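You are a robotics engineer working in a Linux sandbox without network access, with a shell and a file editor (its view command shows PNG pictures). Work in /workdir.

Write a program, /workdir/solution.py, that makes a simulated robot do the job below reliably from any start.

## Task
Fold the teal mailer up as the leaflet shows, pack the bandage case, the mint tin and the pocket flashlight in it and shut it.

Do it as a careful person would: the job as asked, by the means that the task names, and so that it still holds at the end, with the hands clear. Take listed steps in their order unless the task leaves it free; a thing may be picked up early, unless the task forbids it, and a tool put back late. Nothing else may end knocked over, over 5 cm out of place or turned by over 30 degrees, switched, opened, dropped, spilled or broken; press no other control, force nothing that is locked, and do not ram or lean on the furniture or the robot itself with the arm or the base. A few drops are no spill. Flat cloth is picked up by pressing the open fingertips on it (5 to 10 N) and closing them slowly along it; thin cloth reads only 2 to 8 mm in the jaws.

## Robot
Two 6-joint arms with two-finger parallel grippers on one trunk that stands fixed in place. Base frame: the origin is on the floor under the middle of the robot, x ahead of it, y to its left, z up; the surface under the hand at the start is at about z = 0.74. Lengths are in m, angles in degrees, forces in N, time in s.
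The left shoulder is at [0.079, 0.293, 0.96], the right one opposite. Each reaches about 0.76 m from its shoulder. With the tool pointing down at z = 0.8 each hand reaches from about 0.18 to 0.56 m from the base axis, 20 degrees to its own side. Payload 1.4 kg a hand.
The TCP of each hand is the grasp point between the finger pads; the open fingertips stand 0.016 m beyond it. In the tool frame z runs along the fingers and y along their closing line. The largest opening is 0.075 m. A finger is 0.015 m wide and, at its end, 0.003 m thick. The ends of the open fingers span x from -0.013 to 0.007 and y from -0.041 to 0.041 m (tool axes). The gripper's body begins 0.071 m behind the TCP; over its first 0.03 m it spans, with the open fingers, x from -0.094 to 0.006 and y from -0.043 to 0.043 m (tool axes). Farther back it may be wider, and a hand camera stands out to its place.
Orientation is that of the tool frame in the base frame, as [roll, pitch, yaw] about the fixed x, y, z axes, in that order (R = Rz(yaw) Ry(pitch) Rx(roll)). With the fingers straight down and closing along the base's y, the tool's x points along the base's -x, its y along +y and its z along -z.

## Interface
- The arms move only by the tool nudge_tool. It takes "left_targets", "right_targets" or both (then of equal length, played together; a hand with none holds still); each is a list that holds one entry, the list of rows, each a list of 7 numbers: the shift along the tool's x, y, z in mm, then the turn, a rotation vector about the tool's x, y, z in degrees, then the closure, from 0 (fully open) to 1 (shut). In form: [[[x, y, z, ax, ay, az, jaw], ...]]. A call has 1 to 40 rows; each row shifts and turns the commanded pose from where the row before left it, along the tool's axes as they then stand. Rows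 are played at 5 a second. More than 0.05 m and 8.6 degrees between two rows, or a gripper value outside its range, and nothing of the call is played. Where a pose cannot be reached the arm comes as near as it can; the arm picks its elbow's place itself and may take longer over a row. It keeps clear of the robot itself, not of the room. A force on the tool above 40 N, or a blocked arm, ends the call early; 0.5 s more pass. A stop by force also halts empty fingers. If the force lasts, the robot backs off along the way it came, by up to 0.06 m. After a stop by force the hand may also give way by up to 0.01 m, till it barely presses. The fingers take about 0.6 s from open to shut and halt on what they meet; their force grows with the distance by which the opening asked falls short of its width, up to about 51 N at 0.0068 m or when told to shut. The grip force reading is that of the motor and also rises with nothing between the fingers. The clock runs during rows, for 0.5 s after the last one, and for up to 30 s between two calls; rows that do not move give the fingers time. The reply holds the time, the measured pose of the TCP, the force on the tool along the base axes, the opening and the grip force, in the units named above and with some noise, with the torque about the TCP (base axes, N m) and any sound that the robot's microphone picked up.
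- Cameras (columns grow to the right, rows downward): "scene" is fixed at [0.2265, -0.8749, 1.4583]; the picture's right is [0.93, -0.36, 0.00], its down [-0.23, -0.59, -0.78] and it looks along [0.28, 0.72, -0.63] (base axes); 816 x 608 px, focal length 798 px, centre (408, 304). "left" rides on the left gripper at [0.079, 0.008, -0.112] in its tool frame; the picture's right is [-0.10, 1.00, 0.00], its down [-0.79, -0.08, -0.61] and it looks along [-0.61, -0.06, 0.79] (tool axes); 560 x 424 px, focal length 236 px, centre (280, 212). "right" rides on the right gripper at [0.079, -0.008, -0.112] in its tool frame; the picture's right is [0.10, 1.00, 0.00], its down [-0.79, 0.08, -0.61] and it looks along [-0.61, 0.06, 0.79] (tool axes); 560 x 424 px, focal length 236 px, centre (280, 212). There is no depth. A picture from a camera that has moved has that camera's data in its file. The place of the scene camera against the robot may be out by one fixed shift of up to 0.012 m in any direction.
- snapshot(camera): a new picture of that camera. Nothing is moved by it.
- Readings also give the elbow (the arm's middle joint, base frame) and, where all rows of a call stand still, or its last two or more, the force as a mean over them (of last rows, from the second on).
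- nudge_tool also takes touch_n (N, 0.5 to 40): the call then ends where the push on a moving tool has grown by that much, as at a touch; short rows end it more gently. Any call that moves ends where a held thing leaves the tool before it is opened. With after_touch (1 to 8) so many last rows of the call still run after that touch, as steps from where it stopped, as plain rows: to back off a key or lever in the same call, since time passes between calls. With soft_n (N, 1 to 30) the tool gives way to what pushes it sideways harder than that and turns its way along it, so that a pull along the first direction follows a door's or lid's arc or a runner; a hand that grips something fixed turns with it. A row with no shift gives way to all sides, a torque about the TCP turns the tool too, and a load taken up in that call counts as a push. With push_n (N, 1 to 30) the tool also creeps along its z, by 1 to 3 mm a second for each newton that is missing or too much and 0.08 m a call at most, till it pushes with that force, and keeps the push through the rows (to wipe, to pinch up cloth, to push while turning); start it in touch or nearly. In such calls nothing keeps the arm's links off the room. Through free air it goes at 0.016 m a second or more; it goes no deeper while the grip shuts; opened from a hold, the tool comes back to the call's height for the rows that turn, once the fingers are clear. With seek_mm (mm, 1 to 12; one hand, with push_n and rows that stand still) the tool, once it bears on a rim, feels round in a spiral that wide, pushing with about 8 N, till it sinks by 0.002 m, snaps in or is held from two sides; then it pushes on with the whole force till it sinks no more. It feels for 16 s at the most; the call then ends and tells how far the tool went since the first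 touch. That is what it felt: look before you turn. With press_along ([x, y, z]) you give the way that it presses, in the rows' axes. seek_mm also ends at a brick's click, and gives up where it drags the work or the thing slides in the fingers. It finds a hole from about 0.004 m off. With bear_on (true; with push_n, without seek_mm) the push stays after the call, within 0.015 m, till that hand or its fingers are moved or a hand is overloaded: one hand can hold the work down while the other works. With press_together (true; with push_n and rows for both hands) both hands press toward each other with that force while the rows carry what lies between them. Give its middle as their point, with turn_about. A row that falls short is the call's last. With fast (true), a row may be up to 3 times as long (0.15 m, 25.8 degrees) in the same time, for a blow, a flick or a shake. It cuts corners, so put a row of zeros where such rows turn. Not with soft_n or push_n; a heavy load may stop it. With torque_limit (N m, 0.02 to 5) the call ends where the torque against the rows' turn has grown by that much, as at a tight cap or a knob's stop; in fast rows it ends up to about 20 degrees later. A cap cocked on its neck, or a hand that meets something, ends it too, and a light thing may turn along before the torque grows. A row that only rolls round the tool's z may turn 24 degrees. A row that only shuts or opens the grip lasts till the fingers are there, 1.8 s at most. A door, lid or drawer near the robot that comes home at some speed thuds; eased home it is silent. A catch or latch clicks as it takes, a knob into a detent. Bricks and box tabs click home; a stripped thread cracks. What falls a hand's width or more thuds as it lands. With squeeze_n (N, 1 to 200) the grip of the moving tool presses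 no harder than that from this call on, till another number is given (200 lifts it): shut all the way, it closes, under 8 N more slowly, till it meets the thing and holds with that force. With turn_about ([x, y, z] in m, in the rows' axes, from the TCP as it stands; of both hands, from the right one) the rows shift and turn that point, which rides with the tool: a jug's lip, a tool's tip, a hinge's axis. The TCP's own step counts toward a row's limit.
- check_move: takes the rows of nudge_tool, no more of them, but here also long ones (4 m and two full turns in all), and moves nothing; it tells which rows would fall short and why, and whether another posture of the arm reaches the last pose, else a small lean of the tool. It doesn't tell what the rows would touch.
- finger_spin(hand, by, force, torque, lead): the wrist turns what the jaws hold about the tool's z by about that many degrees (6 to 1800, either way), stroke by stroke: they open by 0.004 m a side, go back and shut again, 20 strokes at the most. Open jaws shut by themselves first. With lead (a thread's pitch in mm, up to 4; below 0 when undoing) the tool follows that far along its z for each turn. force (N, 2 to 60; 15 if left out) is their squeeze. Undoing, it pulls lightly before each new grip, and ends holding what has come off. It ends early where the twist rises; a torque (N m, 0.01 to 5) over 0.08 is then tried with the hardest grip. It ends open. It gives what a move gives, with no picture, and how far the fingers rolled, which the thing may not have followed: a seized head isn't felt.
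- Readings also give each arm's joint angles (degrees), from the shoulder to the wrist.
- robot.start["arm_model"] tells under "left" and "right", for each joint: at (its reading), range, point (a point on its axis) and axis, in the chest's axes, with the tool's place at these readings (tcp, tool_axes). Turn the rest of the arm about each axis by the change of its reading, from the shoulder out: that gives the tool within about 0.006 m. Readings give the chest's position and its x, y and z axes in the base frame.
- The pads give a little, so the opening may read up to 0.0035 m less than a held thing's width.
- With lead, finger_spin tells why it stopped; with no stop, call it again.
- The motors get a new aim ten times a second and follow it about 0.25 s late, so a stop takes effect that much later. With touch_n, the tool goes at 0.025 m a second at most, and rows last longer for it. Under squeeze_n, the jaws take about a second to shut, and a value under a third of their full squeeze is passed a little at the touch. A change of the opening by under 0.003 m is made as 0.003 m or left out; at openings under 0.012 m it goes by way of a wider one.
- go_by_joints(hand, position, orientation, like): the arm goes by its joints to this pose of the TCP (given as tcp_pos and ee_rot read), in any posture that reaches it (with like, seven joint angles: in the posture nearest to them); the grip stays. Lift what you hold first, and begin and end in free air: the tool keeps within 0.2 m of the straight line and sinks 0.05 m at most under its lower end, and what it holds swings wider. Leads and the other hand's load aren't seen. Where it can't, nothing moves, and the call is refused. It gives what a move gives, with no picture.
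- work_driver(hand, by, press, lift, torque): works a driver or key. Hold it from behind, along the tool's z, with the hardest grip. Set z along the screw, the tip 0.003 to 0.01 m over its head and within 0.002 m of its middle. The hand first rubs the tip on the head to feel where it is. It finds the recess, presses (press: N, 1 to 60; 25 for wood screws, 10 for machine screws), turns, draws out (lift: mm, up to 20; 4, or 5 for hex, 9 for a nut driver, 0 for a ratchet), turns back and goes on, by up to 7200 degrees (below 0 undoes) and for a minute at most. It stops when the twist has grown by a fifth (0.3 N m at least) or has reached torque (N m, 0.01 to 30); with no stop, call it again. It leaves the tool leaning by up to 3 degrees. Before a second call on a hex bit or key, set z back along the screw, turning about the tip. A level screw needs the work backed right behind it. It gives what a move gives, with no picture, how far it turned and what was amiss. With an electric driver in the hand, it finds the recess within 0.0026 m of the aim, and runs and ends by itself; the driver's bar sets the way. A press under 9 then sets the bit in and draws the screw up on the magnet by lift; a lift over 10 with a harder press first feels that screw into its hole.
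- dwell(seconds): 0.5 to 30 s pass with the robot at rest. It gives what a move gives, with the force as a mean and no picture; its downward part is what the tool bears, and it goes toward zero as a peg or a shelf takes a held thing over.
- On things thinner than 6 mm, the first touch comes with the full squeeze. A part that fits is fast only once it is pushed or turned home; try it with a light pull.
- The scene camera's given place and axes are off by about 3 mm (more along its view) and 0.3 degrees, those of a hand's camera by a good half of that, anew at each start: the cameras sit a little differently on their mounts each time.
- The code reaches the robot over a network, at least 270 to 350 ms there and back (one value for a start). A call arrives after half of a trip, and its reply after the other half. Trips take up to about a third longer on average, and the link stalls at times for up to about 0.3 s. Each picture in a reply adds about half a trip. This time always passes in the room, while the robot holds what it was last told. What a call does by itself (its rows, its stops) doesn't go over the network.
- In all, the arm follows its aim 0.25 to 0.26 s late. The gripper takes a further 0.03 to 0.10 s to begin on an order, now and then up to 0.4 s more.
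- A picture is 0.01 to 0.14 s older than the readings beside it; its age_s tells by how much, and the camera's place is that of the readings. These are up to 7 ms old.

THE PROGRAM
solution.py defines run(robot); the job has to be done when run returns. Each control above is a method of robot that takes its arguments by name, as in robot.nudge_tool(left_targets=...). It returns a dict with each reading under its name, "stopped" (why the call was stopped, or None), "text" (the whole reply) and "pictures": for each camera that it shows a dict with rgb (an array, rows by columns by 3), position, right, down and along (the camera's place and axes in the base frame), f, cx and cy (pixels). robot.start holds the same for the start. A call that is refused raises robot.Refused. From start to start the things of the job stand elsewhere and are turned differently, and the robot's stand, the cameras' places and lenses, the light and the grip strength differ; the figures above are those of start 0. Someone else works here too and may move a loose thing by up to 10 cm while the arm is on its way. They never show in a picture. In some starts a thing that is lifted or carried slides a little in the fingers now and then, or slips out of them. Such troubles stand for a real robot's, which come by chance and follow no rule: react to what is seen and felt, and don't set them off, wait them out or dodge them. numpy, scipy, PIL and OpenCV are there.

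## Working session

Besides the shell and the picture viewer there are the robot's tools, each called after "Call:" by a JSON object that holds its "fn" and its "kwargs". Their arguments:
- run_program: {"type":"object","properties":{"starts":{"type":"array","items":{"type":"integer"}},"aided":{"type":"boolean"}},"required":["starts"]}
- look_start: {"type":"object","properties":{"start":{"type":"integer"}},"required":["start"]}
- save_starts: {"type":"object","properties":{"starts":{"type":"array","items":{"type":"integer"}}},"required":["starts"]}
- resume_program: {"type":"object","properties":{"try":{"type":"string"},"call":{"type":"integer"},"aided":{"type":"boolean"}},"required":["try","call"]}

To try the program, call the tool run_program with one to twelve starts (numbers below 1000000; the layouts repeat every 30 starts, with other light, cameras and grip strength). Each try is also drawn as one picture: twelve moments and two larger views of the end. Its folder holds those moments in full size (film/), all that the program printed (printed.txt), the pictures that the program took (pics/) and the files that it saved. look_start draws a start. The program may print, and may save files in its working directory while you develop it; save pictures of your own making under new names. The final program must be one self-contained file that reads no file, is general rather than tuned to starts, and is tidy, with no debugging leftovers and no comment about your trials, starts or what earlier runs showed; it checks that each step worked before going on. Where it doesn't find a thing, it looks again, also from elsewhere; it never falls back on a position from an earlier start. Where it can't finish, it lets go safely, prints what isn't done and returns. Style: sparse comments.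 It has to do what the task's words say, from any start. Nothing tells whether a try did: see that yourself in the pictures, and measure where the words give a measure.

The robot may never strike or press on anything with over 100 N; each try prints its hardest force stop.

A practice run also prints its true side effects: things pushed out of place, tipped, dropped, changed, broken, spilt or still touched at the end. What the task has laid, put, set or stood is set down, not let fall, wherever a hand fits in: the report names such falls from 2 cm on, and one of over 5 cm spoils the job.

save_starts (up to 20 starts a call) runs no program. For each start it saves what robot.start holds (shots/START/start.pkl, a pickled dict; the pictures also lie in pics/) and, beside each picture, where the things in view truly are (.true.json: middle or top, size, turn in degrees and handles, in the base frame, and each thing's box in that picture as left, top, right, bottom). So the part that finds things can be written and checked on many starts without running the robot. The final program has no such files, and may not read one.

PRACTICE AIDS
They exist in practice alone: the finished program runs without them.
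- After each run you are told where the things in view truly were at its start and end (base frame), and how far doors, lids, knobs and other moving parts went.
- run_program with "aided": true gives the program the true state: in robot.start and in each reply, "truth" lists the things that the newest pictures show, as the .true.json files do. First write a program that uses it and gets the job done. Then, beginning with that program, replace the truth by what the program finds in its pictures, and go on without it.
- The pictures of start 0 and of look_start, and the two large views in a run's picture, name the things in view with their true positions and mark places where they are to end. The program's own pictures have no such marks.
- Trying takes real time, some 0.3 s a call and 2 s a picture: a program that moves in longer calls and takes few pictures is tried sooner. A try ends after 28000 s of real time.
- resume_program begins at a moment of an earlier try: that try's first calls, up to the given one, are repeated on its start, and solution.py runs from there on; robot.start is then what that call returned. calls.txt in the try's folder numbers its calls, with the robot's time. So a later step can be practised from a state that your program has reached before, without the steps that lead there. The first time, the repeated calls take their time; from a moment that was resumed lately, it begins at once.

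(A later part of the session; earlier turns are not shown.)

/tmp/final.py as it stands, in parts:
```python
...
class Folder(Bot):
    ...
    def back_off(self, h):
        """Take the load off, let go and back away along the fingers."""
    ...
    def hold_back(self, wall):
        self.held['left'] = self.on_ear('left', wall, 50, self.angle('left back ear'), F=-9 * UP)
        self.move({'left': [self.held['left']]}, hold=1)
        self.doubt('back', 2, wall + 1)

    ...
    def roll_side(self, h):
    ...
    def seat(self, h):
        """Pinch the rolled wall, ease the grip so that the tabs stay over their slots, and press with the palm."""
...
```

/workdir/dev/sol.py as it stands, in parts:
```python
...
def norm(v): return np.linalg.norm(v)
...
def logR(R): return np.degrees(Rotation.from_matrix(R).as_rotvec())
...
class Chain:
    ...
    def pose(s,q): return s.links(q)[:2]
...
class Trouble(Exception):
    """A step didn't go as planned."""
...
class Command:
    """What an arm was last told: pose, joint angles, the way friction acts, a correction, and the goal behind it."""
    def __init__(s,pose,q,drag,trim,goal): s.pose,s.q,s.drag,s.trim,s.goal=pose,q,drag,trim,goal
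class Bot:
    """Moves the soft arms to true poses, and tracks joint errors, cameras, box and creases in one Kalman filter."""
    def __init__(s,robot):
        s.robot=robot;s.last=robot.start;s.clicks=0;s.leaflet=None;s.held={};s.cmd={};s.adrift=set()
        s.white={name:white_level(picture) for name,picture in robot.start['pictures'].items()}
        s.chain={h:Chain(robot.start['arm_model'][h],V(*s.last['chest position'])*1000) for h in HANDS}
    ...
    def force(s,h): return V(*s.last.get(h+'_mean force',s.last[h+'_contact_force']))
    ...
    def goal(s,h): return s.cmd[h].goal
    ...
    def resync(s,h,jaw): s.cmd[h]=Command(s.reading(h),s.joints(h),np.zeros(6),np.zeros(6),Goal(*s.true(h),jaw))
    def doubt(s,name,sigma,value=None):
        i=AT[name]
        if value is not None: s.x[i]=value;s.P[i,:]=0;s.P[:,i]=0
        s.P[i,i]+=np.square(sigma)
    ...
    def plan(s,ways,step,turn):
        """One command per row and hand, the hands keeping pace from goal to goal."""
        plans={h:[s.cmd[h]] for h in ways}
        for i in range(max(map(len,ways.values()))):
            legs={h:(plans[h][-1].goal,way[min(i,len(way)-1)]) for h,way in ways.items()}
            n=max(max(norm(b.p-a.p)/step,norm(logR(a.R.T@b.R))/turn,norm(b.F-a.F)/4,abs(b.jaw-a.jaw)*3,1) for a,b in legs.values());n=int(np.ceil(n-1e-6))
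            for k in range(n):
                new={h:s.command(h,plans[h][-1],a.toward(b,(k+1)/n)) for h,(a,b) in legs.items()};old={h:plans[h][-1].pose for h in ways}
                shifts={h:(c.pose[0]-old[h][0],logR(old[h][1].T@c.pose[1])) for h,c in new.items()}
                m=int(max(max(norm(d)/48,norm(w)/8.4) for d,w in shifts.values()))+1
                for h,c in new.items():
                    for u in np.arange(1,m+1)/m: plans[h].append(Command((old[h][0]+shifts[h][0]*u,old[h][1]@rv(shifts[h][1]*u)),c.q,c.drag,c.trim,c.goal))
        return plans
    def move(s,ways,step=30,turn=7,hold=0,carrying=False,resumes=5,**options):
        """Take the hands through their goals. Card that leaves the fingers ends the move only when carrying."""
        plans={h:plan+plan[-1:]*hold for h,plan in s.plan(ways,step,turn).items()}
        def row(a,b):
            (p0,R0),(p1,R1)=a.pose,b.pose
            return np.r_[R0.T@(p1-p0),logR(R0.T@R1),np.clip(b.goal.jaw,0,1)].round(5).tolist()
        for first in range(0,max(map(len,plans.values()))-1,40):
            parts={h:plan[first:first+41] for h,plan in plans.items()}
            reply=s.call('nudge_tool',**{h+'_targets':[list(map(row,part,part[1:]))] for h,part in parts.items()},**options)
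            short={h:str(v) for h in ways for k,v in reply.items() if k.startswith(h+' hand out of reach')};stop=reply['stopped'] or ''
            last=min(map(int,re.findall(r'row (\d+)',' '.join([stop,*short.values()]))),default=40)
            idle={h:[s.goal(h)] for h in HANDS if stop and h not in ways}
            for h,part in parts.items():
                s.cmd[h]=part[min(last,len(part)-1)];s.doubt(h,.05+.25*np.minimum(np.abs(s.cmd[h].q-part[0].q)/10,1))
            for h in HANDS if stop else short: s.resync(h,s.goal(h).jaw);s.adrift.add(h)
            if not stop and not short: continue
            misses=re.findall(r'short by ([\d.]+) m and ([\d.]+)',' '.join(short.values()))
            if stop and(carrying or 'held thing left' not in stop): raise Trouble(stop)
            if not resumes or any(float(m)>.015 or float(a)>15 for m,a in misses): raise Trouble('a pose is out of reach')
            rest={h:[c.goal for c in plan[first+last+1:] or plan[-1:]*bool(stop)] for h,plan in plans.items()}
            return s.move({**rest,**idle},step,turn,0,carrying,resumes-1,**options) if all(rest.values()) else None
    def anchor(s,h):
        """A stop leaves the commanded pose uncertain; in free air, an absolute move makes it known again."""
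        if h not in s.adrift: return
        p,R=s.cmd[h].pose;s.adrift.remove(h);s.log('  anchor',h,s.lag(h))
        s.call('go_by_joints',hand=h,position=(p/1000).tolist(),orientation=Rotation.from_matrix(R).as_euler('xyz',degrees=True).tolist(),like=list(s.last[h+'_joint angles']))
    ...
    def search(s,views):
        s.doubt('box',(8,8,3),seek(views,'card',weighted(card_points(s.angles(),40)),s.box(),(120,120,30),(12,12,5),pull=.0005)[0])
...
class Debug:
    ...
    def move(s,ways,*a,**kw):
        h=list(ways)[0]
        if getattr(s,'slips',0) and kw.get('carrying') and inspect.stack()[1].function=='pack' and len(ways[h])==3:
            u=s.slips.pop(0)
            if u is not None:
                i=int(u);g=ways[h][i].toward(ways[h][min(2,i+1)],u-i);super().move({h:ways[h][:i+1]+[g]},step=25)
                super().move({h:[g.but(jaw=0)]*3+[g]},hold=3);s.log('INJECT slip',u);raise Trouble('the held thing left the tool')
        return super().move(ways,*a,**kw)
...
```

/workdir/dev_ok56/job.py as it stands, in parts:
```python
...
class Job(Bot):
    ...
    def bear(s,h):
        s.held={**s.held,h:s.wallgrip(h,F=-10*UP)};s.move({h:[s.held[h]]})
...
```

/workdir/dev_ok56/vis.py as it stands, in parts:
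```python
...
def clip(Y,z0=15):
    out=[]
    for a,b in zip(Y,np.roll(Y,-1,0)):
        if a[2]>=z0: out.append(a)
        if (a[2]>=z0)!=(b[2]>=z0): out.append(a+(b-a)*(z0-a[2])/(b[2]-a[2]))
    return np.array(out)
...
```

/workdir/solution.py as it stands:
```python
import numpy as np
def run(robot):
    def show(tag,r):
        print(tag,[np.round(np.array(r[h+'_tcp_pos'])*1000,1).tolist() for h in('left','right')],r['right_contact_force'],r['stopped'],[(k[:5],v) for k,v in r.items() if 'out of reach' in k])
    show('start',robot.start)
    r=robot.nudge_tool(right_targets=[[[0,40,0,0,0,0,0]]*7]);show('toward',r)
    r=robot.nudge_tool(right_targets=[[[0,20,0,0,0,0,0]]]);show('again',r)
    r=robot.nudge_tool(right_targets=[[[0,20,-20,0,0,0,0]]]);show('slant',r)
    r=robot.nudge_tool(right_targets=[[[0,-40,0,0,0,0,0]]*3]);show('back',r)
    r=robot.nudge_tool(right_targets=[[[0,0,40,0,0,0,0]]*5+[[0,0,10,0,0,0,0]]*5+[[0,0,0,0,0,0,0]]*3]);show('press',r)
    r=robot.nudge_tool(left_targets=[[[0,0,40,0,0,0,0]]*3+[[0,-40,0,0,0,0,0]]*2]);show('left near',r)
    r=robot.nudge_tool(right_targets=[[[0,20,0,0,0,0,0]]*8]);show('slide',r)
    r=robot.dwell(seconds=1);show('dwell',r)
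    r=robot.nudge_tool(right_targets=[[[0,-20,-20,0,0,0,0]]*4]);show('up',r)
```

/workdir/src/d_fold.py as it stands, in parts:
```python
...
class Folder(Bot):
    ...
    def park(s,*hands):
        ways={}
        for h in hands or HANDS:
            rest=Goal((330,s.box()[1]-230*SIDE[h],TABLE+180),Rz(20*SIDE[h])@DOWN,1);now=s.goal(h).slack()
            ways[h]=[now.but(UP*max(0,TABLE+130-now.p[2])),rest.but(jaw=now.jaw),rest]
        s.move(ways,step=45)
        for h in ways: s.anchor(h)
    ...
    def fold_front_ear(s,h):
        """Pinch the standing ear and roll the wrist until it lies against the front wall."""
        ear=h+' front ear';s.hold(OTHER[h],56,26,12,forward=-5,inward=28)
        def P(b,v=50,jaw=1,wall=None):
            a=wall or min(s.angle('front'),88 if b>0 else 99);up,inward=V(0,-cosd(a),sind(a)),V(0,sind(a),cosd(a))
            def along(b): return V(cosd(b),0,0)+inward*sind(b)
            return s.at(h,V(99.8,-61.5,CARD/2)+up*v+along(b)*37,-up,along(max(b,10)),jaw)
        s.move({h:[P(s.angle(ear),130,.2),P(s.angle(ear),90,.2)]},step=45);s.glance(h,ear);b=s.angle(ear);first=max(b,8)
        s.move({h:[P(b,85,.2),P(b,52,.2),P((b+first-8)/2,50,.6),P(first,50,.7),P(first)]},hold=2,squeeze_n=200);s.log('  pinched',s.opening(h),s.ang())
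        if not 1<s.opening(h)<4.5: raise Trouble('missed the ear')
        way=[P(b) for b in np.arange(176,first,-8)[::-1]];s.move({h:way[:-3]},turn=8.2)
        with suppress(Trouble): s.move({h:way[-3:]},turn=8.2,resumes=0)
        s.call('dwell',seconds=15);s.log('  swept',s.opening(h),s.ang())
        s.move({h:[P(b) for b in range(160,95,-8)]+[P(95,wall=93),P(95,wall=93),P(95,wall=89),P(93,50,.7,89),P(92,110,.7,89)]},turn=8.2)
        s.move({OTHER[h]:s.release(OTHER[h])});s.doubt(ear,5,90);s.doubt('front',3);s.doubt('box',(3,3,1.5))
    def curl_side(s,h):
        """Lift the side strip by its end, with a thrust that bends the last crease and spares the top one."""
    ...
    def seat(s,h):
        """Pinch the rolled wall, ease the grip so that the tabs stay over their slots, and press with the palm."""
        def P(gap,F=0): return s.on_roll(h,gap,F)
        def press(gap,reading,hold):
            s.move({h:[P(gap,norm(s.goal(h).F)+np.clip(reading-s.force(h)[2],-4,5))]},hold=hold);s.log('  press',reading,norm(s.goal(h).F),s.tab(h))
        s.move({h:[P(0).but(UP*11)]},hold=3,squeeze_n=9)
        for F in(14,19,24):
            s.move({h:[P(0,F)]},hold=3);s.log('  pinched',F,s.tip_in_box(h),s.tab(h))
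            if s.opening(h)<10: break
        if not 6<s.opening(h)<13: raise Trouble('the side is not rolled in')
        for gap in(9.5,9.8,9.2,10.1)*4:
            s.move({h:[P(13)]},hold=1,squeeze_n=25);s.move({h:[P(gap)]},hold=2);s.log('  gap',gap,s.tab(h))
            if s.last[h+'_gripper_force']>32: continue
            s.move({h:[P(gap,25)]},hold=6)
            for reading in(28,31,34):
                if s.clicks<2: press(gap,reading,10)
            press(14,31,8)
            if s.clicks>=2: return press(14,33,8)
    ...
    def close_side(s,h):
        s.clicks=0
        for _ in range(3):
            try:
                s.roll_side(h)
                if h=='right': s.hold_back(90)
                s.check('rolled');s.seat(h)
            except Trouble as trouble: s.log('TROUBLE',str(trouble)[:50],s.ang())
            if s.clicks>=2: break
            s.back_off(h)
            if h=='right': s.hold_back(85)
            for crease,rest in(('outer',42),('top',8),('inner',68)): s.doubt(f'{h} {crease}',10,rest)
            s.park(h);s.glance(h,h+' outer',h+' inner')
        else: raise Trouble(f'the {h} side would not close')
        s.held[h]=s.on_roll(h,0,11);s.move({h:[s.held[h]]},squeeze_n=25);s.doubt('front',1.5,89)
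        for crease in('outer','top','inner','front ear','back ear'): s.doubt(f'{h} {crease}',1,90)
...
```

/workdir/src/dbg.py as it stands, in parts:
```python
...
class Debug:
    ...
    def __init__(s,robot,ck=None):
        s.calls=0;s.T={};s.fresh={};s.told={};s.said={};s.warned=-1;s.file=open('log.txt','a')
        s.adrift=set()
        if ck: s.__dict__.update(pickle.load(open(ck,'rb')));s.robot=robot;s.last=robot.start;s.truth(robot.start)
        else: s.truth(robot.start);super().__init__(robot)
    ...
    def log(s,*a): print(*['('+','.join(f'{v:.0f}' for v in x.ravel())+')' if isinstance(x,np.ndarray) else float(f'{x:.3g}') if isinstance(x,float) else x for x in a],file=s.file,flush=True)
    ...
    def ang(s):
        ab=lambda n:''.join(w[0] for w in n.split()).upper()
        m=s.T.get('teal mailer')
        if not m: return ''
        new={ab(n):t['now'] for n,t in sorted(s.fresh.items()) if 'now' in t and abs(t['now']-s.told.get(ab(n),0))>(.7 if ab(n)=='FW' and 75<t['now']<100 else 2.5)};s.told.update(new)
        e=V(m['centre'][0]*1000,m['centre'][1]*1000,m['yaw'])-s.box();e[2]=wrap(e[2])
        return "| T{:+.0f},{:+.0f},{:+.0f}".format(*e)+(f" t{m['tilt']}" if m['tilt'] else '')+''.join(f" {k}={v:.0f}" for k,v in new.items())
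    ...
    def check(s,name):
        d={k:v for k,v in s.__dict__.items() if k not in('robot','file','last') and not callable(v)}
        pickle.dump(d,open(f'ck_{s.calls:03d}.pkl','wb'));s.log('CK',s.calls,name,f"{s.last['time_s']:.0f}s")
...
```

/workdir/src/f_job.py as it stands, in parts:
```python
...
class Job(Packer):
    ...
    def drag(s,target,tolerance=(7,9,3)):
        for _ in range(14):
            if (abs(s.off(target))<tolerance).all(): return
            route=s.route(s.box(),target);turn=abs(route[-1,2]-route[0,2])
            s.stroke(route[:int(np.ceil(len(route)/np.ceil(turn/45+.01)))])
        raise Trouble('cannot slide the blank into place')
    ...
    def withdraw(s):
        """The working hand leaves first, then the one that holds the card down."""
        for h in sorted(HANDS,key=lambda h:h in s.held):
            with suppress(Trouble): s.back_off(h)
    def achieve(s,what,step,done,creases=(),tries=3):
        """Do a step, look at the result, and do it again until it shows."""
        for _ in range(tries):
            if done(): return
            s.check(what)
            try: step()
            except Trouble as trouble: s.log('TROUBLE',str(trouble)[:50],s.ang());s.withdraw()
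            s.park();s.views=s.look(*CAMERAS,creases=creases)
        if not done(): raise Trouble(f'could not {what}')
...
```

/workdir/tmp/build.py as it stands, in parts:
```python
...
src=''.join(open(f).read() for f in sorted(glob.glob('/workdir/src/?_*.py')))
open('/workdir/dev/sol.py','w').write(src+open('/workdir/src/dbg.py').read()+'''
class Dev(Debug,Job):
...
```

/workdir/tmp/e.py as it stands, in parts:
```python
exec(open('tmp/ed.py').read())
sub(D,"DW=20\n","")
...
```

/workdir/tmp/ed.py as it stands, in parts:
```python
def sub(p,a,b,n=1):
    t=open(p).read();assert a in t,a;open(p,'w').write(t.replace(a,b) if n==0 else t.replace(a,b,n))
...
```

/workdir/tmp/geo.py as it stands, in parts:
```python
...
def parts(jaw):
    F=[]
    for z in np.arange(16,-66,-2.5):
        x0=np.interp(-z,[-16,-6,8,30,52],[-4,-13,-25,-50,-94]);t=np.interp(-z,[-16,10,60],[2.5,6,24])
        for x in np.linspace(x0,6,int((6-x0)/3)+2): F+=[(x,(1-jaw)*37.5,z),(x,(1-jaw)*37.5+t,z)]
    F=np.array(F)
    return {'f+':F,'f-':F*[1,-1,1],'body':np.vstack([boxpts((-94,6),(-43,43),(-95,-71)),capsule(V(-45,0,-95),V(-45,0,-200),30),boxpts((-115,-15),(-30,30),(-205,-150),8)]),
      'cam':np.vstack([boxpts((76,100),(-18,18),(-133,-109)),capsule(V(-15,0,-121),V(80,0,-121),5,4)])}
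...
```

```bash
cd /workdir
cat tmp/ed.py; python3 - <<'E'
exec(open('tmp/ed.py').read())
sub(C,'''s.pose,s.q,s.drag,s.trim,s.goal=pose,q,drag,trim,goal
''','''s.pose,s.q,s.drag,s.trim,s.goal=pose,q,drag,trim,goal
    def step_from(s,before):
        (p0,R0),(p1,R1)=before.pose,s.pose;return R0.T@(p1-p0),logR(R0.T@R1)
    def part_way(s,before,u):
        (p,R),(shift,turn)=before.pose,s.step_from(before);return Command((p+R@shift*u,R@rv(turn*u)),s.q,s.drag,s.trim,s.goal)
''')
sub(C,'''for h,(a,b) in legs.items()};old={h:plans[h][-1].pose for h in ways}
                shifts={h:(c.pose[0]-old[h][0],logR(old[h][1].T@c.pose[1])) for h,c in new.items()}
                m=int(max(max(norm(d)/48,norm(w)/8.4) for d,w in shifts.values()))+1
                for h,c in new.items():
                    for u in np.arange(1,m+1)/m: plans[h].append(Command((old[h][0]+shifts[h][0]*u,old[h][1]@rv(shifts[h][1]*u)),c.q,c.drag,c.trim,c.goal))
''','''for h,(a,b) in legs.items()};steps=[c.step_from(plans[h][-1]) for h,c in new.items()]
                m=int(max(max(norm(d)/48,norm(w)/8.4) for d,w in steps))+1
                for h,c in new.items(): plans[h]+=[c.part_way(plans[h][-1],u) for u in np.arange(1,m+1)/m]
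''')
sub(C,'''        def row(a,b):
            (p0,R0),(p1,R1)=a.pose,b.pose
            return np.r_[R0.T@(p1-p0),logR(R0.T@R1),np.clip(b.goal.jaw,0,1)].round(5).tolist()
''','''        def row(a,b): return np.hstack([*b.step_from(a),np.clip(b.goal.jaw,0,1)]).round(5).tolist()
''')
sub(C,'''            for h in HANDS if stop else short: s.resync(h,s.goal(h).jaw);s.adrift.add(h)
            if not stop and not short: continue
            misses=re.findall(r'short by ([\\d.]+) m and ([\\d.]+)',' '.join(short.values()))
            if stop and(carrying or 'held thing left' not in stop): raise Trouble(stop)
            if not resumes or any(float(m)>.015 or float(a)>15 for m,a in misses): raise Trouble('a pose is out of reach')
''','''            if not stop and not short: continue
            misses=[s.fell_short(h,parts[h][:last][-1],text) for h,text in short.items()]
            for h in HANDS if stop else(): s.resync(h,s.goal(h).jaw);s.adrift.add(h)
            if stop and(carrying or 'held thing left' not in stop): raise Trouble(stop)
            if not resumes or max(misses,default=0)>15: raise Trouble('a pose is out of reach')
''')
sub(C,'''    def anchor(s,h):''','''    def fell_short(s,h,before,text):
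        """The command stays part of the way along such a row. Gives the miss, in mm or degrees."""
        found=re.search(r'short by ([\\d.]+) m and ([\\d.]+)',text);row=V(*map(norm,s.cmd[h].step_from(before)))
        miss=V(*map(float,found.groups()))*(1000,1) if found else row
        s.cmd[h]=s.cmd[h].part_way(before,np.clip(1-miss@row/(row@row+1e-9),0,1));s.adrift.add(h);return miss.max()
    def anchor(s,h):''')
sub(D,'''        def press(gap,reading,hold):
            s.move({h:[P(gap,norm(s.goal(h).F)+np.clip(reading-s.force(h)[2],-4,5))]},hold=hold);s.log('  press',reading,norm(s.goal(h).F),s.tab(h))
''','''        def bear(gap,F,hold):
            for share in(1,.85,.7):
                try: return s.move({h:[P(gap,F*share)]},hold=hold)
                except Trouble: s.log('  eased',F*share,s.tab(h));s.move({OTHER[h]:[s.held[OTHER[h]]]})
        def press(gap,reading,hold):
            bear(gap,norm(s.goal(h).F)+np.clip(reading-s.force(h)[2],-4,5),hold);s.log('  press',reading,norm(s.goal(h).F),s.tab(h))
''')
sub(D,"s.move({h:[P(0,F)]},hold=3);s.log('  pinched',F","bear(0,F,3);s.log('  pinched',F")
sub(D,"s.move({h:[P(gap,25)]},hold=6)","bear(gap,25,6)")
sub(F,'''        for _ in range(14):
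            if (abs(s.off(target))<tolerance).all(): return
''','''        for strokes in range(14):
            if (abs(s.off(target))<tolerance).all(): return s.park() if strokes else None
''')
sub(F,'''s.log('TROUBLE',str(trouble)[:50],s.ang());s.withdraw()
            s.park();s.views''','''s.log('TROUBLE',str(trouble)[:50],s.ang());s.withdraw();s.doubt('box',(10,10,4))
            s.park();s.views''')
E
grep -n "s.views" src/*.py | cut -c1-160; tmp/rx 135_start95 327 "s.clicks=0;s.seat('left');s.log('clicks',s.clicks,s.ang())"; cat solution.py
```

```text
def sub(p,a,b,n=1):
    t=open(p).read();assert a in t,a;open(p,'w').write(t.replace(a,b) if n==0 else t.replace(a,b,n))
def between(p,a,b,new):
    t=open(p).read();i=t.index(a);j=t.index(b,i);open(p,'w').write(t[:i]+new+t[j:])
A,B,C,D,E,F=['/workdir/src/'+n+'.py' for n in('a_geo','b_vis','c_bot','d_fold','e_items','f_job')]
src/c_bot.py:143:    def refine(s,views,radii=(16,10,6,4,3,3)):
src/c_bot.py:160:    def stray(s,views):
src/c_bot.py:167:    def scan(s,views,crease):
src/c_bot.py:176:    def search(s,views):
src/dbg.py:50:    def show(s,views):
src/e_items.py:38:    def hunt(s,names,views=()):
src/f_job.py:80:            s.park();s.views=s.look(*CAMERAS,creases=creases)
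import sys,traceback; sys.path.insert(0,'/workdir/dev')
from sol import *
def run(robot):
    s=Dev(robot,'/workdir/runs/135_start95/ck_327.pkl')
    try:
        s.clicks=0;s.seat('left');s.log('clicks',s.clicks,s.ang())
    except Exception: s.log(traceback.format_exc()[-400:])
    s.check('END')
```

Call:
{"fn": "resume_program", "kwargs": {"try": "135_start95", "call": 327, "aided": true}}

```text
start 95: the program ran to its end; ended at 646 s after 9 calls; force stops 0; side effects: welcome box right side is still touched; welcome box right inner is still touched; welcome box left side is still touched; welcome box right roll is still touched; welcome box left roll is still touched; picture: runs/137_start95/film.png
truly, at the start (base frame, m): teal mailer middle [0.352, 0.007, 0.741], turned -99.0 degrees; bandage case middle [0.259, 0.272, 0.748], turned 116.0 degrees; teal mailer inside top [0.356, 0.006, 0.743], turned -99.0 degrees; mint tin middle [0.608, 0.246, 0.748], turned -155.0 degrees; pocket flashlight middle [0.355, -0.313, 0.748], turned 157.0 degrees; teal mailer left front ear middle [0.278, 0.148, 0.741], turned to -0.0 degrees (shut 90.0, open 0.0); teal mailer left outer wall middle [0.374, 0.144, 0.741], turned to 0.0 degrees (shut 90.0, open 0.0); teal mailer left wall top middle [0.381, 0.182, 0.741], turned to 0.0 degrees (shut 90.0, open 0.0); teal mailer front wall middle [0.257, 0.022, 0.741], turned to 0.0 degrees (shut 90.0, open 0.0); teal mailer left inner wall middle [0.387, 0.22, 0.741], turned to 0.0 degrees (shut 90.0, open 0.0); teal mailer right front ear middle [0.237, -0.104, 0.741], turned to -0.0 degrees (shut 90.0, open 0.0); teal mailer left back ear middle [0.467, 0.117, 0.741], turned to 0.0 degrees (shut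 90.0, open 0.0); teal mailer right outer wall middle [0.33, -0.13, 0.741], turned to 0.0 degrees (shut 90.0, open 0.0); teal mailer right wall top middle [0.324, -0.169, 0.741], turned to 0.0 degrees (shut 90.0, open 0.0); teal mailer back wall middle [0.448, -0.009, 0.741], turned to -0.0 degrees (shut 90.0, open 0.0); teal mailer right inner wall middle [0.317, -0.206, 0.741], turned to 0.0 degrees (shut 90.0, open 0.0)
truly, at the end (base frame, m): teal mailer middle [0.398, 0.026, 0.741], turned -87.0 degrees; bandage case middle [0.326, 0.421, 0.748], turned -156.0 degrees; teal mailer inside top [0.402, 0.026, 0.743], turned -87.0 degrees; mint tin middle [0.608, 0.246, 0.748], turned -155.0 degrees; pocket flashlight middle [0.393, -0.401, 0.748], turned 164.0 degrees; teal mailer right outer wall middle [0.404, -0.078, 0.777], turned to 89.6 degrees (shut 90.0, open 0.0); teal mailer right inner wall middle [0.404, -0.071, 0.777], turned to 89.6 degrees (shut 90.0, open 0.0); teal mailer left inner wall middle [0.392, 0.122, 0.778], turned to 89.6 degrees (shut 90.0, open 0.0); teal mailer left outer wall middle [0.392, 0.129, 0.777], turned to 89.6 degrees (shut 90.0, open 0.0); teal mailer left back ear middle [0.427, 0.128, 0.777], turned to 89.5 degrees (shut 90.0, open 0.0); teal mailer right back ear middle [0.439, -0.072, 0.777], turned to 89.5 degrees (shut 90.0, open 0.0); teal mailer right front ear middle [0.37, -0.076, 0.776], turned to 89.5 degrees (shut 90.0, open 0.0); teal mailer left front ear middle [0.358, 0.124, 0.776], turned to 89.5 degrees (shut 90.0, open 0.0); teal mailer right wall top middle [0.404, -0.074, 0.812], turned to 90.8 degrees (shut 90.0, open 0.0); teal mailer left wall top middle [0.392, 0.126, 0.813], turned to 89.8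 degrees (shut 90.0, open 0.0); teal mailer back wall middle [0.461, 0.029, 0.777], turned to 88.1 degrees (shut 90.0, open 0.0)
truly, parts that move: teal mailer left front ear turns from 90 (shut) to 0 (open) degrees: -0 at the start, -78.9 to 167.1 on the way, 89.5 at the end; teal mailer left outer wall turns from 90 (shut) to 0 (open) degrees: 0 at the start, 0 to 90.5 on the way, 89.6 at the end; teal mailer left wall top turns from 90 (shut) to 0 (open) degrees: 0 at the start, -0.5 to 89.9 on the way, 89.8 at the end; teal mailer front wall turns from 90 (shut) to 0 (open) degrees: 0 at the start, 0 to 161.7 on the way, 89.2 at the end; teal mailer left inner wall turns from 90 (shut) to 0 (open) degrees: 0 at the start, 0 to 138.3 on the way, 89.6 at the end; teal mailer right front ear turns from 90 (shut) to 0 (open) degrees: -0 at the start, -78.9 to 163.7 on the way, 89.5 at the end; teal mailer left back ear turns from 90 (shut) to 0 (open) degrees: 0 at the start, 0 to 172 on the way, 89.5 at the end; teal mailer right outer wall turns from 90 (shut) to 0 (open) degrees: 0 at the start, 0 to 90.4 on the way, 89.6 at the end
```

```bash
cd /workdir; cat runs/137_start95/log.txt | cut -c1-170; sed -i 's/s.park();s.views=s.look/s.park();s.look/' src/f_job.py; tmp/rx 135_start95 327 "o=s.on_roll;s.on_roll=lambda h,g,F=0:o(h,g,46 if F==14 else 50 if F==25 else F);s.clicks=0;s.seat('left');s.log('clicks',s.clicks,s.ang())"
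```

```text
  pinched 14 (-96,-38,88) tab 96.9,2.5 o90.3 t63 g8.6/26 F2,-4,27 FW89 BW88
  gap 9.5 tab 96.8,2.4 o90.3 t64 g8.6/52 F-1,-3,7 FW89 BW88
  gap 9.8 tab 96.6,2.8 o90.3 t61 g9.7/1 F-1,-2,5 FW89 BW88
EXTRA 334 heard click, click
  press 31 23.9 tab 95.6,-0.5 o89.5 t90 g13.3/0 F-2,-4,31 FW89 BW88
  press 33 26.0 tab 95.6,-0.5 o89.6 t90 g13.3/0 F-3,-3,32 FW89 BW88
clicks 2 | T-2,+6,+3 LIW=90 LWT=90
CK 336 END 646s
```

Call:
{"fn": "resume_program", "kwargs": {"try": "135_start95", "call": 327, "aided": true}}

```text
start 95: the program ran to its end; ended at 651 s after 11 calls; force stops 0; side effects: welcome box right side is still touched; welcome box right inner is still touched; welcome box right roll is still touched; welcome box left roll is still touched; picture: runs/138_start95/film.png
truly, at the start (base frame, m): teal mailer middle [0.352, 0.007, 0.741], turned -99.0 degrees; bandage case middle [0.259, 0.272, 0.748], turned 116.0 degrees; teal mailer inside top [0.356, 0.006, 0.743], turned -99.0 degrees; mint tin middle [0.608, 0.246, 0.748], turned -155.0 degrees; pocket flashlight middle [0.355, -0.313, 0.748], turned 157.0 degrees; teal mailer left front ear middle [0.278, 0.148, 0.741], turned to -0.0 degrees (shut 90.0, open 0.0); teal mailer left outer wall middle [0.374, 0.144, 0.741], turned to 0.0 degrees (shut 90.0, open 0.0); teal mailer left wall top middle [0.381, 0.182, 0.741], turned to 0.0 degrees (shut 90.0, open 0.0); teal mailer front wall middle [0.257, 0.022, 0.741], turned to 0.0 degrees (shut 90.0, open 0.0); teal mailer left inner wall middle [0.387, 0.22, 0.741], turned to 0.0 degrees (shut 90.0, open 0.0); teal mailer right front ear middle [0.237, -0.104, 0.741], turned to -0.0 degrees (shut 90.0, open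 0.0); teal mailer left back ear middle [0.467, 0.117, 0.741], turned to 0.0 degrees (shut 90.0, open 0.0); teal mailer right outer wall middle [0.33, -0.13, 0.741], turned to 0.0 degrees (shut 90.0, open 0.0); teal mailer right wall top middle [0.324, -0.169, 0.741], turned to 0.0 degrees (shut 90.0, open 0.0); teal mailer back wall middle [0.448, -0.009, 0.741], turned to -0.0 degrees (shut 90.0, open 0.0); teal mailer right inner wall middle [0.317, -0.206, 0.741], turned to 0.0 degrees (shut 90.0, open 0.0)
truly, at the end (base frame, m): teal mailer middle [0.398, 0.026, 0.741], turned -86.0 degrees; mint tin middle [0.608, 0.246, 0.748], turned -155.0 degrees; pocket flashlight middle [0.393, -0.401, 0.748], turned 164.0 degrees; teal mailer right outer wall middle [0.404, -0.077, 0.777], turned to 89.6 degrees (shut 90.0, open 0.0); teal mailer left inner wall middle [0.392, 0.122, 0.778], turned to 89.8 degrees (shut 90.0, open 0.0); teal mailer left outer wall middle [0.391, 0.129, 0.777], turned to 89.6 degrees (shut 90.0, open 0.0); teal mailer right front ear middle [0.37, -0.076, 0.776], turned to 89.5 degrees (shut 90.0, open 0.0); teal mailer left front ear middle [0.357, 0.124, 0.776], turned to 89.5 degrees (shut 90.0, open 0.0); teal mailer right wall top middle [0.404, -0.074, 0.812], turned to 90.7 degrees (shut 90.0, open 0.0); teal mailer left wall top middle [0.391, 0.126, 0.813], turned to 90.0 degrees (shut 90.0, open 0.0); teal mailer back wall middle [0.46, 0.03, 0.777], turned to 88.9 degrees (shut 90.0, open 0.0); teal mailer front wall middle [0.336, 0.022, 0.777], turned to 89.3 degrees (shut 90.0, open 0.0); teal mailer right lid wing middle [0.47, -0.088, 0.873], turned to 0.1 degrees (shut 90.0, open 0.0); teal mailer left lid wing middle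 [0.456, 0.148, 0.873], turned to -1.5 degrees (shut 90.0, open 0.0); teal mailer lid middle [0.463, 0.03, 0.872], turned to -1.4 degrees (shut 90.0, open 0.0); teal mailer tuck flap middle [0.467, 0.03, 0.964], turned to 0.1 degrees (shut 90.0, open 0.0)
truly, parts that move: teal mailer left front ear turns from 90 (shut) to 0 (open) degrees: -0 at the start, -0 to 90.4 on the way, 89.5 at the end; teal mailer left outer wall turns from 90 (shut) to 0 (open) degrees: 0 at the start, 0 to 90.4 on the way, 89.6 at the end; teal mailer left wall top turns from 90 (shut) to 0 (open) degrees: 0 at the start, 0 to 90 on the way, 90 at the end; teal mailer front wall turns from 90 (shut) to 0 (open) degrees: 0 at the start, 0 to 89.3 on the way, 89.3 at the end; teal mailer left inner wall turns from 90 (shut) to 0 (open) degrees: 0 at the start, 0 to 131.2 on the way, 89.8 at the end; teal mailer right front ear turns from 90 (shut) to 0 (open) degrees: -0 at the start, -0 to 89.5 on the way, 89.5 at the end; teal mailer left back ear turns from 90 (shut) to 0 (open) degrees: 0 at the start, 0 to 0 on the way, 0 at the end; teal mailer right outer wall turns from 90 (shut) to 0 (open) degrees: 0 at the start, 0 to 89.6 on the way, 89.6 at the end
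```

```bash
cd /workdir; cat runs/138_start95/log.txt | cut -c1-170
```

```text
EXTRA 329 left hand out of reach, approached as far as the arm can row 10 (row 10: the arm would meet the robot's body; short by 0.016 m and 3.0 degrees)
EXTRA 329 heard click, click
  eased 14 tab 96.8,-0.0 o89.7 t86 g9.4/11 F-1,-2,36 FW89 BW88
  pinched 14 (-95,-39,86) tab 96.8,-0.5 o89.6 t90 g9.4/12 F-0,-4,23 FW89 BW88
  gap 9.5 tab 96.9,-0.2 o89.7 t87 g10.1/1 F-1,-0,1 FW89 BW89
EXTRA 334 left hand out of reach, approached as far as the arm can row 10 (row 10: the arm would meet the robot's body; short by 0.016 m and 3.0 degrees)
  eased 25 tab 96.9,-0.5 o90.3 t90 g9.0/52 F1,-2,35 FW89 BW89
  press 31 25.5 tab 96.1,-0.5 o89.6 t90 g14.8/0 F-1,-3,30 FW89 BW89
  press 33 28.7 tab 96.1,-0.5 o89.6 t90 g14.8/0 F-0,-4,33 FW89 BW89
clicks 2 | T-2,+6,+4 LIW=90 LWT=90
CK 338 END 651s
```

```bash
cd /workdir; python3 tmp/final.py; python3 -c "import solution"; wc -l solution.py; cp solution.py tmp/final_139.py; grep -n "def fell_short" -B42 -A14 solution.py
```

```text
8 solution.pyTraceback (most recent call last):
  File "/workdir/tmp/final.py", line 99, in <module>
    out=build();open(sys.argv[1] if len(sys.argv)>1 else '/workdir/solution.py','w').write(out)
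  File "/workdir/tmp/final.py", line 95, in build
    same=ast.dump(ast.Module(ast.parse(out).body[1:],[]))==ast.dump(ast.parse(ast.unparse(tree)))
                             ~~~~~~~~~^^^^^
    return compile(source, filename, mode, flags,
                   _feature_version=feature_version, optimize=optimize)
  File "<unknown>", line 1361
    if self.clicks >= 2:
    ^^
IndentationError: expected an indented block after 'except' statement on line 1360
```

```bash
cd /workdir; python3 - <<'E'
exec(open('tmp/ed.py').read())
sub(D,'''            try:
                s.roll_side(h)
                if h=='right': s.hold_back(90)
                s.check('rolled');s.seat(h)
            except Trouble as trouble: s.log('TROUBLE',str(trouble)[:50],s.ang())
''','''            with suppress(Trouble):
                s.roll_side(h)
                if h=='right': s.hold_back(90)
                s.check('rolled');s.seat(h)
''')
sub(D,'''            s.back_off(h)
            if h=='right': s.hold_back(85)''','''            s.log('TROUBLE side',s.ang());s.back_off(h)
            if h=='right': s.hold_back(85)''')
sub('/workdir/src/dbg.py',"        s.adrift=set()\n","        s.adrift=set();Trouble.__init__=lambda e,*a:(Exception.__init__(e,*a),s.log('  raise',str(a[0])[:70]))[0]\n")
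E
python3 tmp/final.py; python3 -c "import solution"; wc -l solution.py; cp solution.py tmp/final_139.py; grep -n "def fell_short" -B52 -A14 solution.py; grep -n "def seat" -A62 solution.py
```

```text
2217 lines; 0 too long
2217 solution.py
658-            legs = {h: (plans[h][-1].goal, way[min(i, len(way) - 1)]) for h, way in ways.items()}
659-            n = max((
660-                max(
661-                    norm(b.p - a.p) / step, norm(logR(a.R.T @ b.R)) / turn, norm(b.F - a.F) / 4, abs(b.jaw - a.jaw) * 3,
662-                    1
663-                )
664-                for a, b in legs.values()
665-            ))
666-            n = int(np.ceil(n - 1e-6))
667-            for k in range(n):
668-                new = {h: self.command(h, plans[h][-1], a.toward(b, (k + 1) / n)) for h, (a, b) in legs.items()}
669-                steps = [c.step_from(plans[h][-1]) for h, c in new.items()]
670-                m = int(max((max(norm(d) / 48, norm(w) / 8.4) for d, w in steps))) + 1
671-                for h, c in new.items():
672-                    plans[h] += [c.part_way(plans[h][-1], u) for u in np.arange(1, m + 1) / m]
673-        return plans
674-
675-    def move(self, ways, step=30, turn=7, hold=0, carrying=False, resumes=5, **options):
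676-        """Take the hands through their goals. Card that leaves the fingers ends the move only when carrying."""
677-        plans = {h: plan + plan[-1:] * hold for h, plan in self.plan(ways, step, turn).items()}
678-
679-        def row(a, b):
680-            return np.hstack([*b.step_from(a), np.clip(b.goal.jaw, 0, 1)]).round(5).tolist()
681-        for first in range(0, max(map(len, plans.values())) - 1, 40):
682-            parts = {h: plan[first:first + 41] for h, plan in plans.items()}
683-            reply = self.call(
684-                'nudge_tool', **{h + '_targets': [list(map(row, part, part[1:]))] for h, part in parts.items()},
685-                **options
686-            )
687-            short = {h: str(v) for h in ways for k, v in reply.items() if k.startswith(h + ' hand out of reach')}
688-            stop = reply['stopped'] or ''
689-            last = min(map(int, re.findall('row (\\d+)', ' '.join([stop, *short.values()]))), default=40)
690-            idle = {h: [self.goal(h)] for h in HANDS if stop and h not in ways}
691-            for h, part in parts.items():
692-                self.cmd[h] = part[min(last, len(part) - 1)]
693-                self.doubt(h, 0.05 + 0.25 * np.minimum(np.abs(self.cmd[h].q - part[0].q) / 10, 1))
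694-            if not stop and (not short):
695-                continue
696-            misses = [self.fell_short(h, parts[h][:last][-1], text) for h, text in short.items()]
697-            for h in HANDS if stop else ():
698-                self.resync(h, self.goal(h).jaw)
699-                self.adrift.add(h)
700-            if stop and (carrying or 'held thing left' not in stop):
701-                raise Trouble(stop)
702-            if not resumes or max(misses, default=0) > 15:
703-                raise Trouble('a pose is out of reach')
704-            rest = {h: [c.goal for c in plan[first + last + 1:] or plan[-1:] * bool(stop)] for h, plan in plans.items()}
705-            return (
706-                self.move({**rest, **idle}, step, turn, 0, carrying, resumes - 1, **options) if all(rest.values())
707-                else None
708-            )
709-
710:    def fell_short(self, h, before, text):
711-        """The command stays part of the way along such a row. Gives the miss, in mm or degrees."""
712-        found = re.search('short by ([\\d.]+) m and ([\\d.]+)', text)
713-        row = V(*map(norm, self.cmd[h].step_from(before)))
714-        miss = V(*map(float, found.groups())) * (1000, 1) if found else row
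715-        self.cmd[h] = self.cmd[h].part_way(before, np.clip(1 - miss @ row / (row @ row + 1e-9), 0, 1))
716-        self.adrift.add(h)
717-        return miss.max()
718-
719-    def anchor(self, h):
720-        """A stop leaves the commanded pose uncertain; in free air, an absolute move makes it known again."""
721-        if h not in self.adrift:
722-            return
723-        p, R = self.cmd[h].pose
724-        self.adrift.remove(h)
1311:    def seat(self, h):
1312-        """Pinch the rolled wall, ease the grip so that the tabs stay over their slots, and press with the palm."""
1313-
1314-        def P(gap, F=0):
1315-            return self.on_roll(h, gap, F)
1316-
1317-        def bear(gap, F, hold):
1318-            for share in (1, 0.85, 0.7):
1319-                try:
1320-                    return self.move({h: [P(gap, F * share)]}, hold=hold)
1321-                except Trouble:
1322-                    self.move({OTHER[h]: [self.held[OTHER[h]]]})
1323-
1324-        def press(gap, reading, hold):
1325-            bear(gap, norm(self.goal(h).F) + np.clip(reading - self.force(h)[2], -4, 5), hold)
1326-        self.move({h: [P(0).but(UP * 11)]}, hold=3, squeeze_n=9)
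1327-        for F in (14, 19, 24):
1328-            bear(0, F, 3)
1329-            if self.opening(h) < 10:
1330-                break
1331-        if not 6 < self.opening(h) < 13:
1332-            raise Trouble('the side is not rolled in')
1333-        for gap in (9.5, 9.8, 9.2, 10.1) * 4:
1334-            self.move({h: [P(13)]}, hold=1, squeeze_n=25)
1335-            self.move({h: [P(gap)]}, hold=2)
1336-            if self.last[h + '_gripper_force'] > 32:
1337-                continue
1338-            bear(gap, 25, 6)
1339-            for reading in (28, 31, 34):
1340-                if self.clicks < 2:
1341-                    press(gap, reading, 10)
1342-            press(14, 31, 8)
1343-            if self.clicks >= 2:
1344-                return press(14, 33, 8)
1345-
1346-    def leave_wall(self, h):
1347-        now = self.goal(h).slack()
1348-        self.held.pop(h, None)
1349-        free = now.but(jaw=0.55)
1350-        return [now, now, free, free, free.but(Rz(self.box()[2]) @ V(0, -0.15, 1) * (TABLE + 125 - free.p[2]))]
1351-
1352-    def close_side(self, h):
1353-        self.clicks = 0
1354-        for _ in range(3):
1355-            with suppress(Trouble):
1356-                self.roll_side(h)
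1357-                if h == 'right':
1358-                    self.hold_back(90)
1359-                self.seat(h)
1360-            if self.clicks >= 2:
1361-                break
1362-            self.back_off(h)
1363-            if h == 'right':
1364-                self.hold_back(85)
1365-            for crease, rest in (('outer', 42), ('top', 8), ('inner', 68)):
1366-                self.doubt(f'{h} {crease}', 10, rest)
1367-            self.park(h)
1368-            self.glance(h, h + ' outer', h + ' inner')
1369-        else:
1370-            raise Trouble(f'the {h} side would not close')
1371-        self.held[h] = self.on_roll(h, 0, 11)
1372-        self.move({h: [self.held[h]]}, squeeze_n=25)
1373-        self.doubt('front', 1.5, 89)
```

Call:
{"fn": "run_program", "kwargs": {"starts": [150,151,152,153,154,155,156,157,158,159,160,161]}}

```text
start 150: the program ran to its end; ended at 900 s after 471 calls; force stops 0; side effects: none; picture: runs/139_start150/film.png
truly, at the start (base frame, m): teal mailer middle [0.404, -0.029, 0.741], turned -96.0 degrees; bandage case middle [0.353, 0.295, 0.748], turned 60.0 degrees; teal mailer inside top [0.408, -0.029, 0.743], turned -96.0 degrees; mint tin middle [0.558, 0.266, 0.748], turned 144.0 degrees; pocket flashlight middle [0.424, -0.342, 0.748], turned -22.0 degrees; teal mailer right front ear middle [0.295, -0.145, 0.741], turned to -0.0 degrees (shut 90.0, open 0.0); teal mailer right outer wall middle [0.389, -0.167, 0.741], turned to 0.0 degrees (shut 90.0, open 0.0); teal mailer left front ear middle [0.323, 0.108, 0.741], turned to -0.0 degrees (shut 90.0, open 0.0); teal mailer left inner wall middle [0.428, 0.186, 0.741], turned to 0.0 degrees (shut 90.0, open 0.0); teal mailer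 front wall middle [0.308, -0.018, 0.741], turned to 0.0 degrees (shut 90.0, open 0.0); teal mailer left wall top middle [0.424, 0.148, 0.741], turned to 0.0 degrees (shut 90.0, open 0.0); teal mailer right wall top middle [0.385, -0.206, 0.741], turned to 0.0 degrees (shut 90.0, open 0.0); teal mailer left outer wall middle [0.42, 0.109, 0.741], turned to 0.0 degrees (shut 90.0, open 0.0); teal mailer right inner wall middle [0.38, -0.244, 0.741], turned to 0.0 degrees (shut 90.0, open 0.0); teal mailer right back ear middle [0.485, -0.166, 0.741], turned to 0.0 degrees (shut 90.0, open 0.0); teal mailer back wall middle [0.501, -0.04, 0.741], turned to -0.0 degrees (shut 90.0, open 0.0)
truly, at the end (base frame, m): teal mailer left wall top middle [0.369, 0.092, 0.813], turned to 88.6 degrees (shut 90.0, open 0.0); teal mailer right wall top middle [0.416, -0.103, 0.813], turned to 88.6 degrees (shut 90.0, open 0.0); teal mailer left outer wall middle [0.368, 0.095, 0.777], turned to 89.6 degrees (shut 90.0, open 0.0); teal mailer left lid wing middle [0.372, 0.084, 0.784], turned to 89.8 degrees (shut 90.0, open 0.0); teal mailer left inner wall middle [0.369, 0.088, 0.778], turned to 90.8 degrees (shut 90.0, open 0.0); teal mailer right outer wall middle [0.417, -0.106, 0.777], turned to 89.6 degrees (shut 90.0, open 0.0); teal mailer right lid wing middle [0.415, -0.095, 0.784], turned to 89.8 degrees (shut 90.0, open 0.0); teal mailer right inner wall middle [0.415, -0.099, 0.778], turned to 90.8 degrees (shut 90.0, open 0.0); teal mailer front wall middle [0.332, -0.02, 0.777], turned to 89.4 degrees (shut 90.0, open 0.0); teal mailer tuck flap middle [0.335, -0.02, 0.776], turned to 88.1 degrees (shut 90.0, open 0.0); teal mailer lid middle [0.393, -0.005,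 0.81], turned to 91.5 degrees (shut 90.0, open 0.0); teal mailer back wall middle [0.452, 0.009, 0.777], turned to 90.7 degrees (shut 90.0, open 0.0)
truly, parts that move: teal mailer right front ear turns from 90 (shut) to 0 (open) degrees: -0 at the start, -78.9 to 166.7 on the way, 89.9 at the end; teal mailer right outer wall turns from 90 (shut) to 0 (open) degrees: 0 at the start, 0 to 90.5 on the way, 89.6 at the end; teal mailer left front ear turns from 90 (shut) to 0 (open) degrees: -0 at the start, -78.9 to 167.4 on the way, 89.6 at the end; teal mailer left inner wall turns from 90 (shut) to 0 (open) degrees: 0 at the start, 0 to 139.1 on the way, 90.8 at the end; teal mailer front wall turns from 90 (shut) to 0 (open) degrees: 0 at the start, 0 to 161.7 on the way, 89.4 at the end; teal mailer left wall top turns from 90 (shut) to 0 (open) degrees: 0 at the start, -0.7 to 90.7 on the way, 88.6 at the end; teal mailer right wall top turns from 90 (shut) to 0 (open) degrees: 0 at the start, -0.6 to 90.6 on the way, 88.6 at the end; teal mailer left outer wall turns from 90 (shut) to 0 (open) degrees: 0 at the start, 0 to 90.6 on the way, 89.6 at the end
The mailer is folded, packed and shut.

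start 151: the program ran to its end; ended at 1000 s after 509 calls; force stops 0; side effects: none; picture: runs/139_start151/film.png
truly, at the start (base frame, m): teal mailer middle [0.314, 0.168, 0.741], turned -92.0 degrees; bandage case middle [0.294, 0.521, 0.748], turned -12.0 degrees; teal mailer inside top [0.318, 0.167, 0.743], turned -92.0 degrees; mint tin middle [0.484, 0.387, 0.748], turned -33.0 degrees; pocket flashlight middle [0.208, -0.18, 0.748], turned 30.0 degrees; teal mailer right outer wall middle [0.308, 0.029, 0.741], turned to 0.0 degrees (shut 90.0, open 0.0); teal mailer left inner wall middle [0.323, 0.383, 0.741], turned to 0.0 degrees (shut 90.0, open 0.0); teal mailer right front ear middle [0.213, 0.044, 0.741], turned to -0.0 degrees (shut 90.0, open 0.0); teal mailer left wall top middle [0.322, 0.345, 0.741], turned to 0.0 degrees (shut 90.0, open 0.0); teal mailer right wall top middle [0.306, -0.01, 0.741], turned to 0.0 degrees (shut 90.0, open 0.0); teal mailer left outer wall middle [0.32, 0.306, 0.741], turned to 0.0 degrees (shut 90.0, open 0.0); teal mailer right inner wall middle [0.305, -0.048, 0.741], turned to 0.0 degrees (shut 90.0, open 0.0); teal mailer left front ear middle [0.224, 0.299, 0.741], turned to -0.0 degrees (shut 90.0, open 0.0); teal mailer front wall middle [0.217, 0.172, 0.741], turned to 0.0 degrees (shut 90.0, open 0.0); teal mailer right back ear middle [0.404, 0.036, 0.741], turned to 0.0 degrees (shut 90.0, open 0.0); teal mailer left back ear middle [0.415, 0.291, 0.741], turned to 0.0 degrees (shut 90.0, open 0.0)
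truly, at the end (base frame, m): teal mailer middle [0.397, -0.008, 0.741], turned -77.0 degrees; teal mailer left wall top middle [0.374, 0.089, 0.813], turned to 87.9 degrees (shut 90.0, open 0.0); teal mailer right wall top middle [0.42, -0.106, 0.813], turned to 88.7 degrees (shut 90.0, open 0.0); teal mailer left outer wall middle [0.374, 0.092, 0.777], turned to 89.6 degrees (shut 90.0, open 0.0); teal mailer left lid wing middle [0.378, 0.082, 0.784], turned to 89.9 degrees (shut 90.0, open 0.0); teal mailer left inner wall middle [0.375, 0.085, 0.778], turned to 91.5 degrees (shut 90.0, open 0.0); teal mailer right outer wall middle [0.421, -0.109, 0.777], turned to 89.6 degrees (shut 90.0, open 0.0); teal mailer right lid wing middle [0.42, -0.098, 0.784], turned to 90.1 degrees (shut 90.0, open 0.0); teal mailer right inner wall middle [0.42, -0.102, 0.778], turned to 90.7 degrees (shut 90.0, open 0.0); teal mailer front wall middle [0.337, -0.023, 0.777], turned to 89.4 degrees (shut 90.0, open 0.0); teal mailer tuck flap middle [0.34, -0.022, 0.776], turned to 88.2 degrees (shut 90.0, open 0.0); teal mailer lid middle [0.398, -0.008, 0.81], turned to 91.4 degrees (shut 90.0, open 0.0); teal mailer back wall middle [0.457, 0.006, 0.777], turned to 90.8 degrees (shut 90.0, open 0.0); leaflet middle [0.739, -0.274, 0.873], turned -97.0 degrees
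truly, parts that move: teal mailer right outer wall turns from 90 (shut) to 0 (open) degrees: 0 at the start, 0 to 90.4 on the way, 89.6 at the end; teal mailer left inner wall turns from 90 (shut) to 0 (open) degrees: 0 at the start, 0 to 139.4 on the way, 91.5 at the end; teal mailer right front ear turns from 90 (shut) to 0 (open) degrees: -0 at the start, -78.9 to 166.4 on the way, 89.6 at the end; teal mailer left wall top turns from 90 (shut) to 0 (open) degrees: 0 at the start, -0.6 to 90.4 on the way, 87.9 at the end; teal mailer right wall top turns from 90 (shut) to 0 (open) degrees: 0 at the start, -0.4 to 90.7 on the way, 88.7 at the end; teal mailer left outer wall turns from 90 (shut) to 0 (open) degrees: 0 at the start, 0 to 90.5 on the way, 89.6 at the end; teal mailer right inner wall turns from 90 (shut) to 0 (open) degrees: 0 at the start, 0 to 136.7 on the way, 90.7 at the end; teal mailer left front ear turns from 90 (shut) to 0 (open) degrees: -0 at the start, -78.9 to 166.5 on the way, 89.6 at the end
The mailer is folded, packed and shut.

start 152: the program ran to its end; ended at 1093 s after 594 calls; force stops 0; side effects: none; picture: runs/139_start152/film.png
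truly, at the start (base frame, m): teal mailer middle [0.509, 0.031, 0.741], turned 46.0 degrees; bandage case middle [0.391, 0.438, 0.748], turned 139.0 degrees; teal mailer inside top [0.506, 0.033, 0.743], turned 46.0 degrees; mint tin middle [0.57, 0.286, 0.748], turned -32.0 degrees; pocket flashlight middle [0.401, -0.323, 0.748], turned -91.0 degrees; teal mailer tuck flap middle [0.304, 0.227, 0.741], turned to -0.0 degrees (shut 90.0, open 0.0); teal mailer lid middle [0.37, 0.164, 0.741], turned to -0.0 degrees (shut 90.0, open 0.0); teal mailer left back ear middle [0.352, 0.005, 0.741], turned to 0.0 degrees (shut 90.0, open 0.0); teal mailer left inner wall middle [0.36, -0.125, 0.741], turned to 0.0 degrees (shut 90.0, open 0.0); teal mailer left wall top middle [0.386, -0.098, 0.741], turned to 0.0 degrees (shut 90.0, open 0.0); teal mailer left lid wing middle [0.288, 0.078, 0.741], turned to 0.0 degrees (shut 90.0, open 0.0); teal mailer right lid wing middle [0.452, 0.25, 0.741], turned to 0.0 degrees (shut 90.0, open 0.0); teal mailer left outer wall middle [0.413, -0.07, 0.741], turned to 0.0 degrees (shut 90.0, open 0.0); teal mailer back wall middle [0.439, 0.098, 0.741], turned to -0.0 degrees (shut 90.0, open 0.0); teal mailer right back ear middle [0.528, 0.189, 0.741], turned to 0.0 degrees (shut 90.0, open 0.0); teal mailer left front ear middle [0.49, -0.128, 0.741], turned to -0.0 degrees (shut 90.0, open 0.0)
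truly, at the end (base frame, m): teal mailer left wall top middle [0.392, 0.08, 0.813], turned to 88.2 degrees (shut 90.0, open 0.0); teal mailer right wall top middle [0.434, -0.116, 0.813], turned to 88.5 degrees (shut 90.0, open 0.0); teal mailer left outer wall middle [0.392, 0.083, 0.777], turned to 89.6 degrees (shut 90.0, open 0.0); teal mailer left lid wing middle [0.395, 0.072, 0.784], turned to 90.2 degrees (shut 90.0, open 0.0); teal mailer left inner wall middle [0.393, 0.076, 0.778], turned to 91.2 degrees (shut 90.0, open 0.0); teal mailer right outer wall middle [0.434, -0.119, 0.777], turned to 89.6 degrees (shut 90.0, open 0.0); teal mailer right lid wing middle [0.433, -0.108, 0.784], turned to 89.2 degrees (shut 90.0, open 0.0); teal mailer right inner wall middle [0.433, -0.112, 0.778], turned to 90.9 degrees (shut 90.0, open 0.0); teal mailer front wall middle [0.352, -0.031, 0.777], turned to 89.3 degrees (shut 90.0, open 0.0); teal mailer tuck flap middle [0.355, -0.03, 0.776], turned to 88.5 degrees (shut 90.0, open 0.0); teal mailer lid middle [0.413, -0.018, 0.81], turned to 91.2 degrees (shut 90.0, open 0.0); teal mailer back wall middle [0.473, -0.005, 0.777], turned to 91.0 degrees (shut 90.0, open 0.0); leaflet middle [0.748, -0.375, 0.873], turned -98.0 degrees
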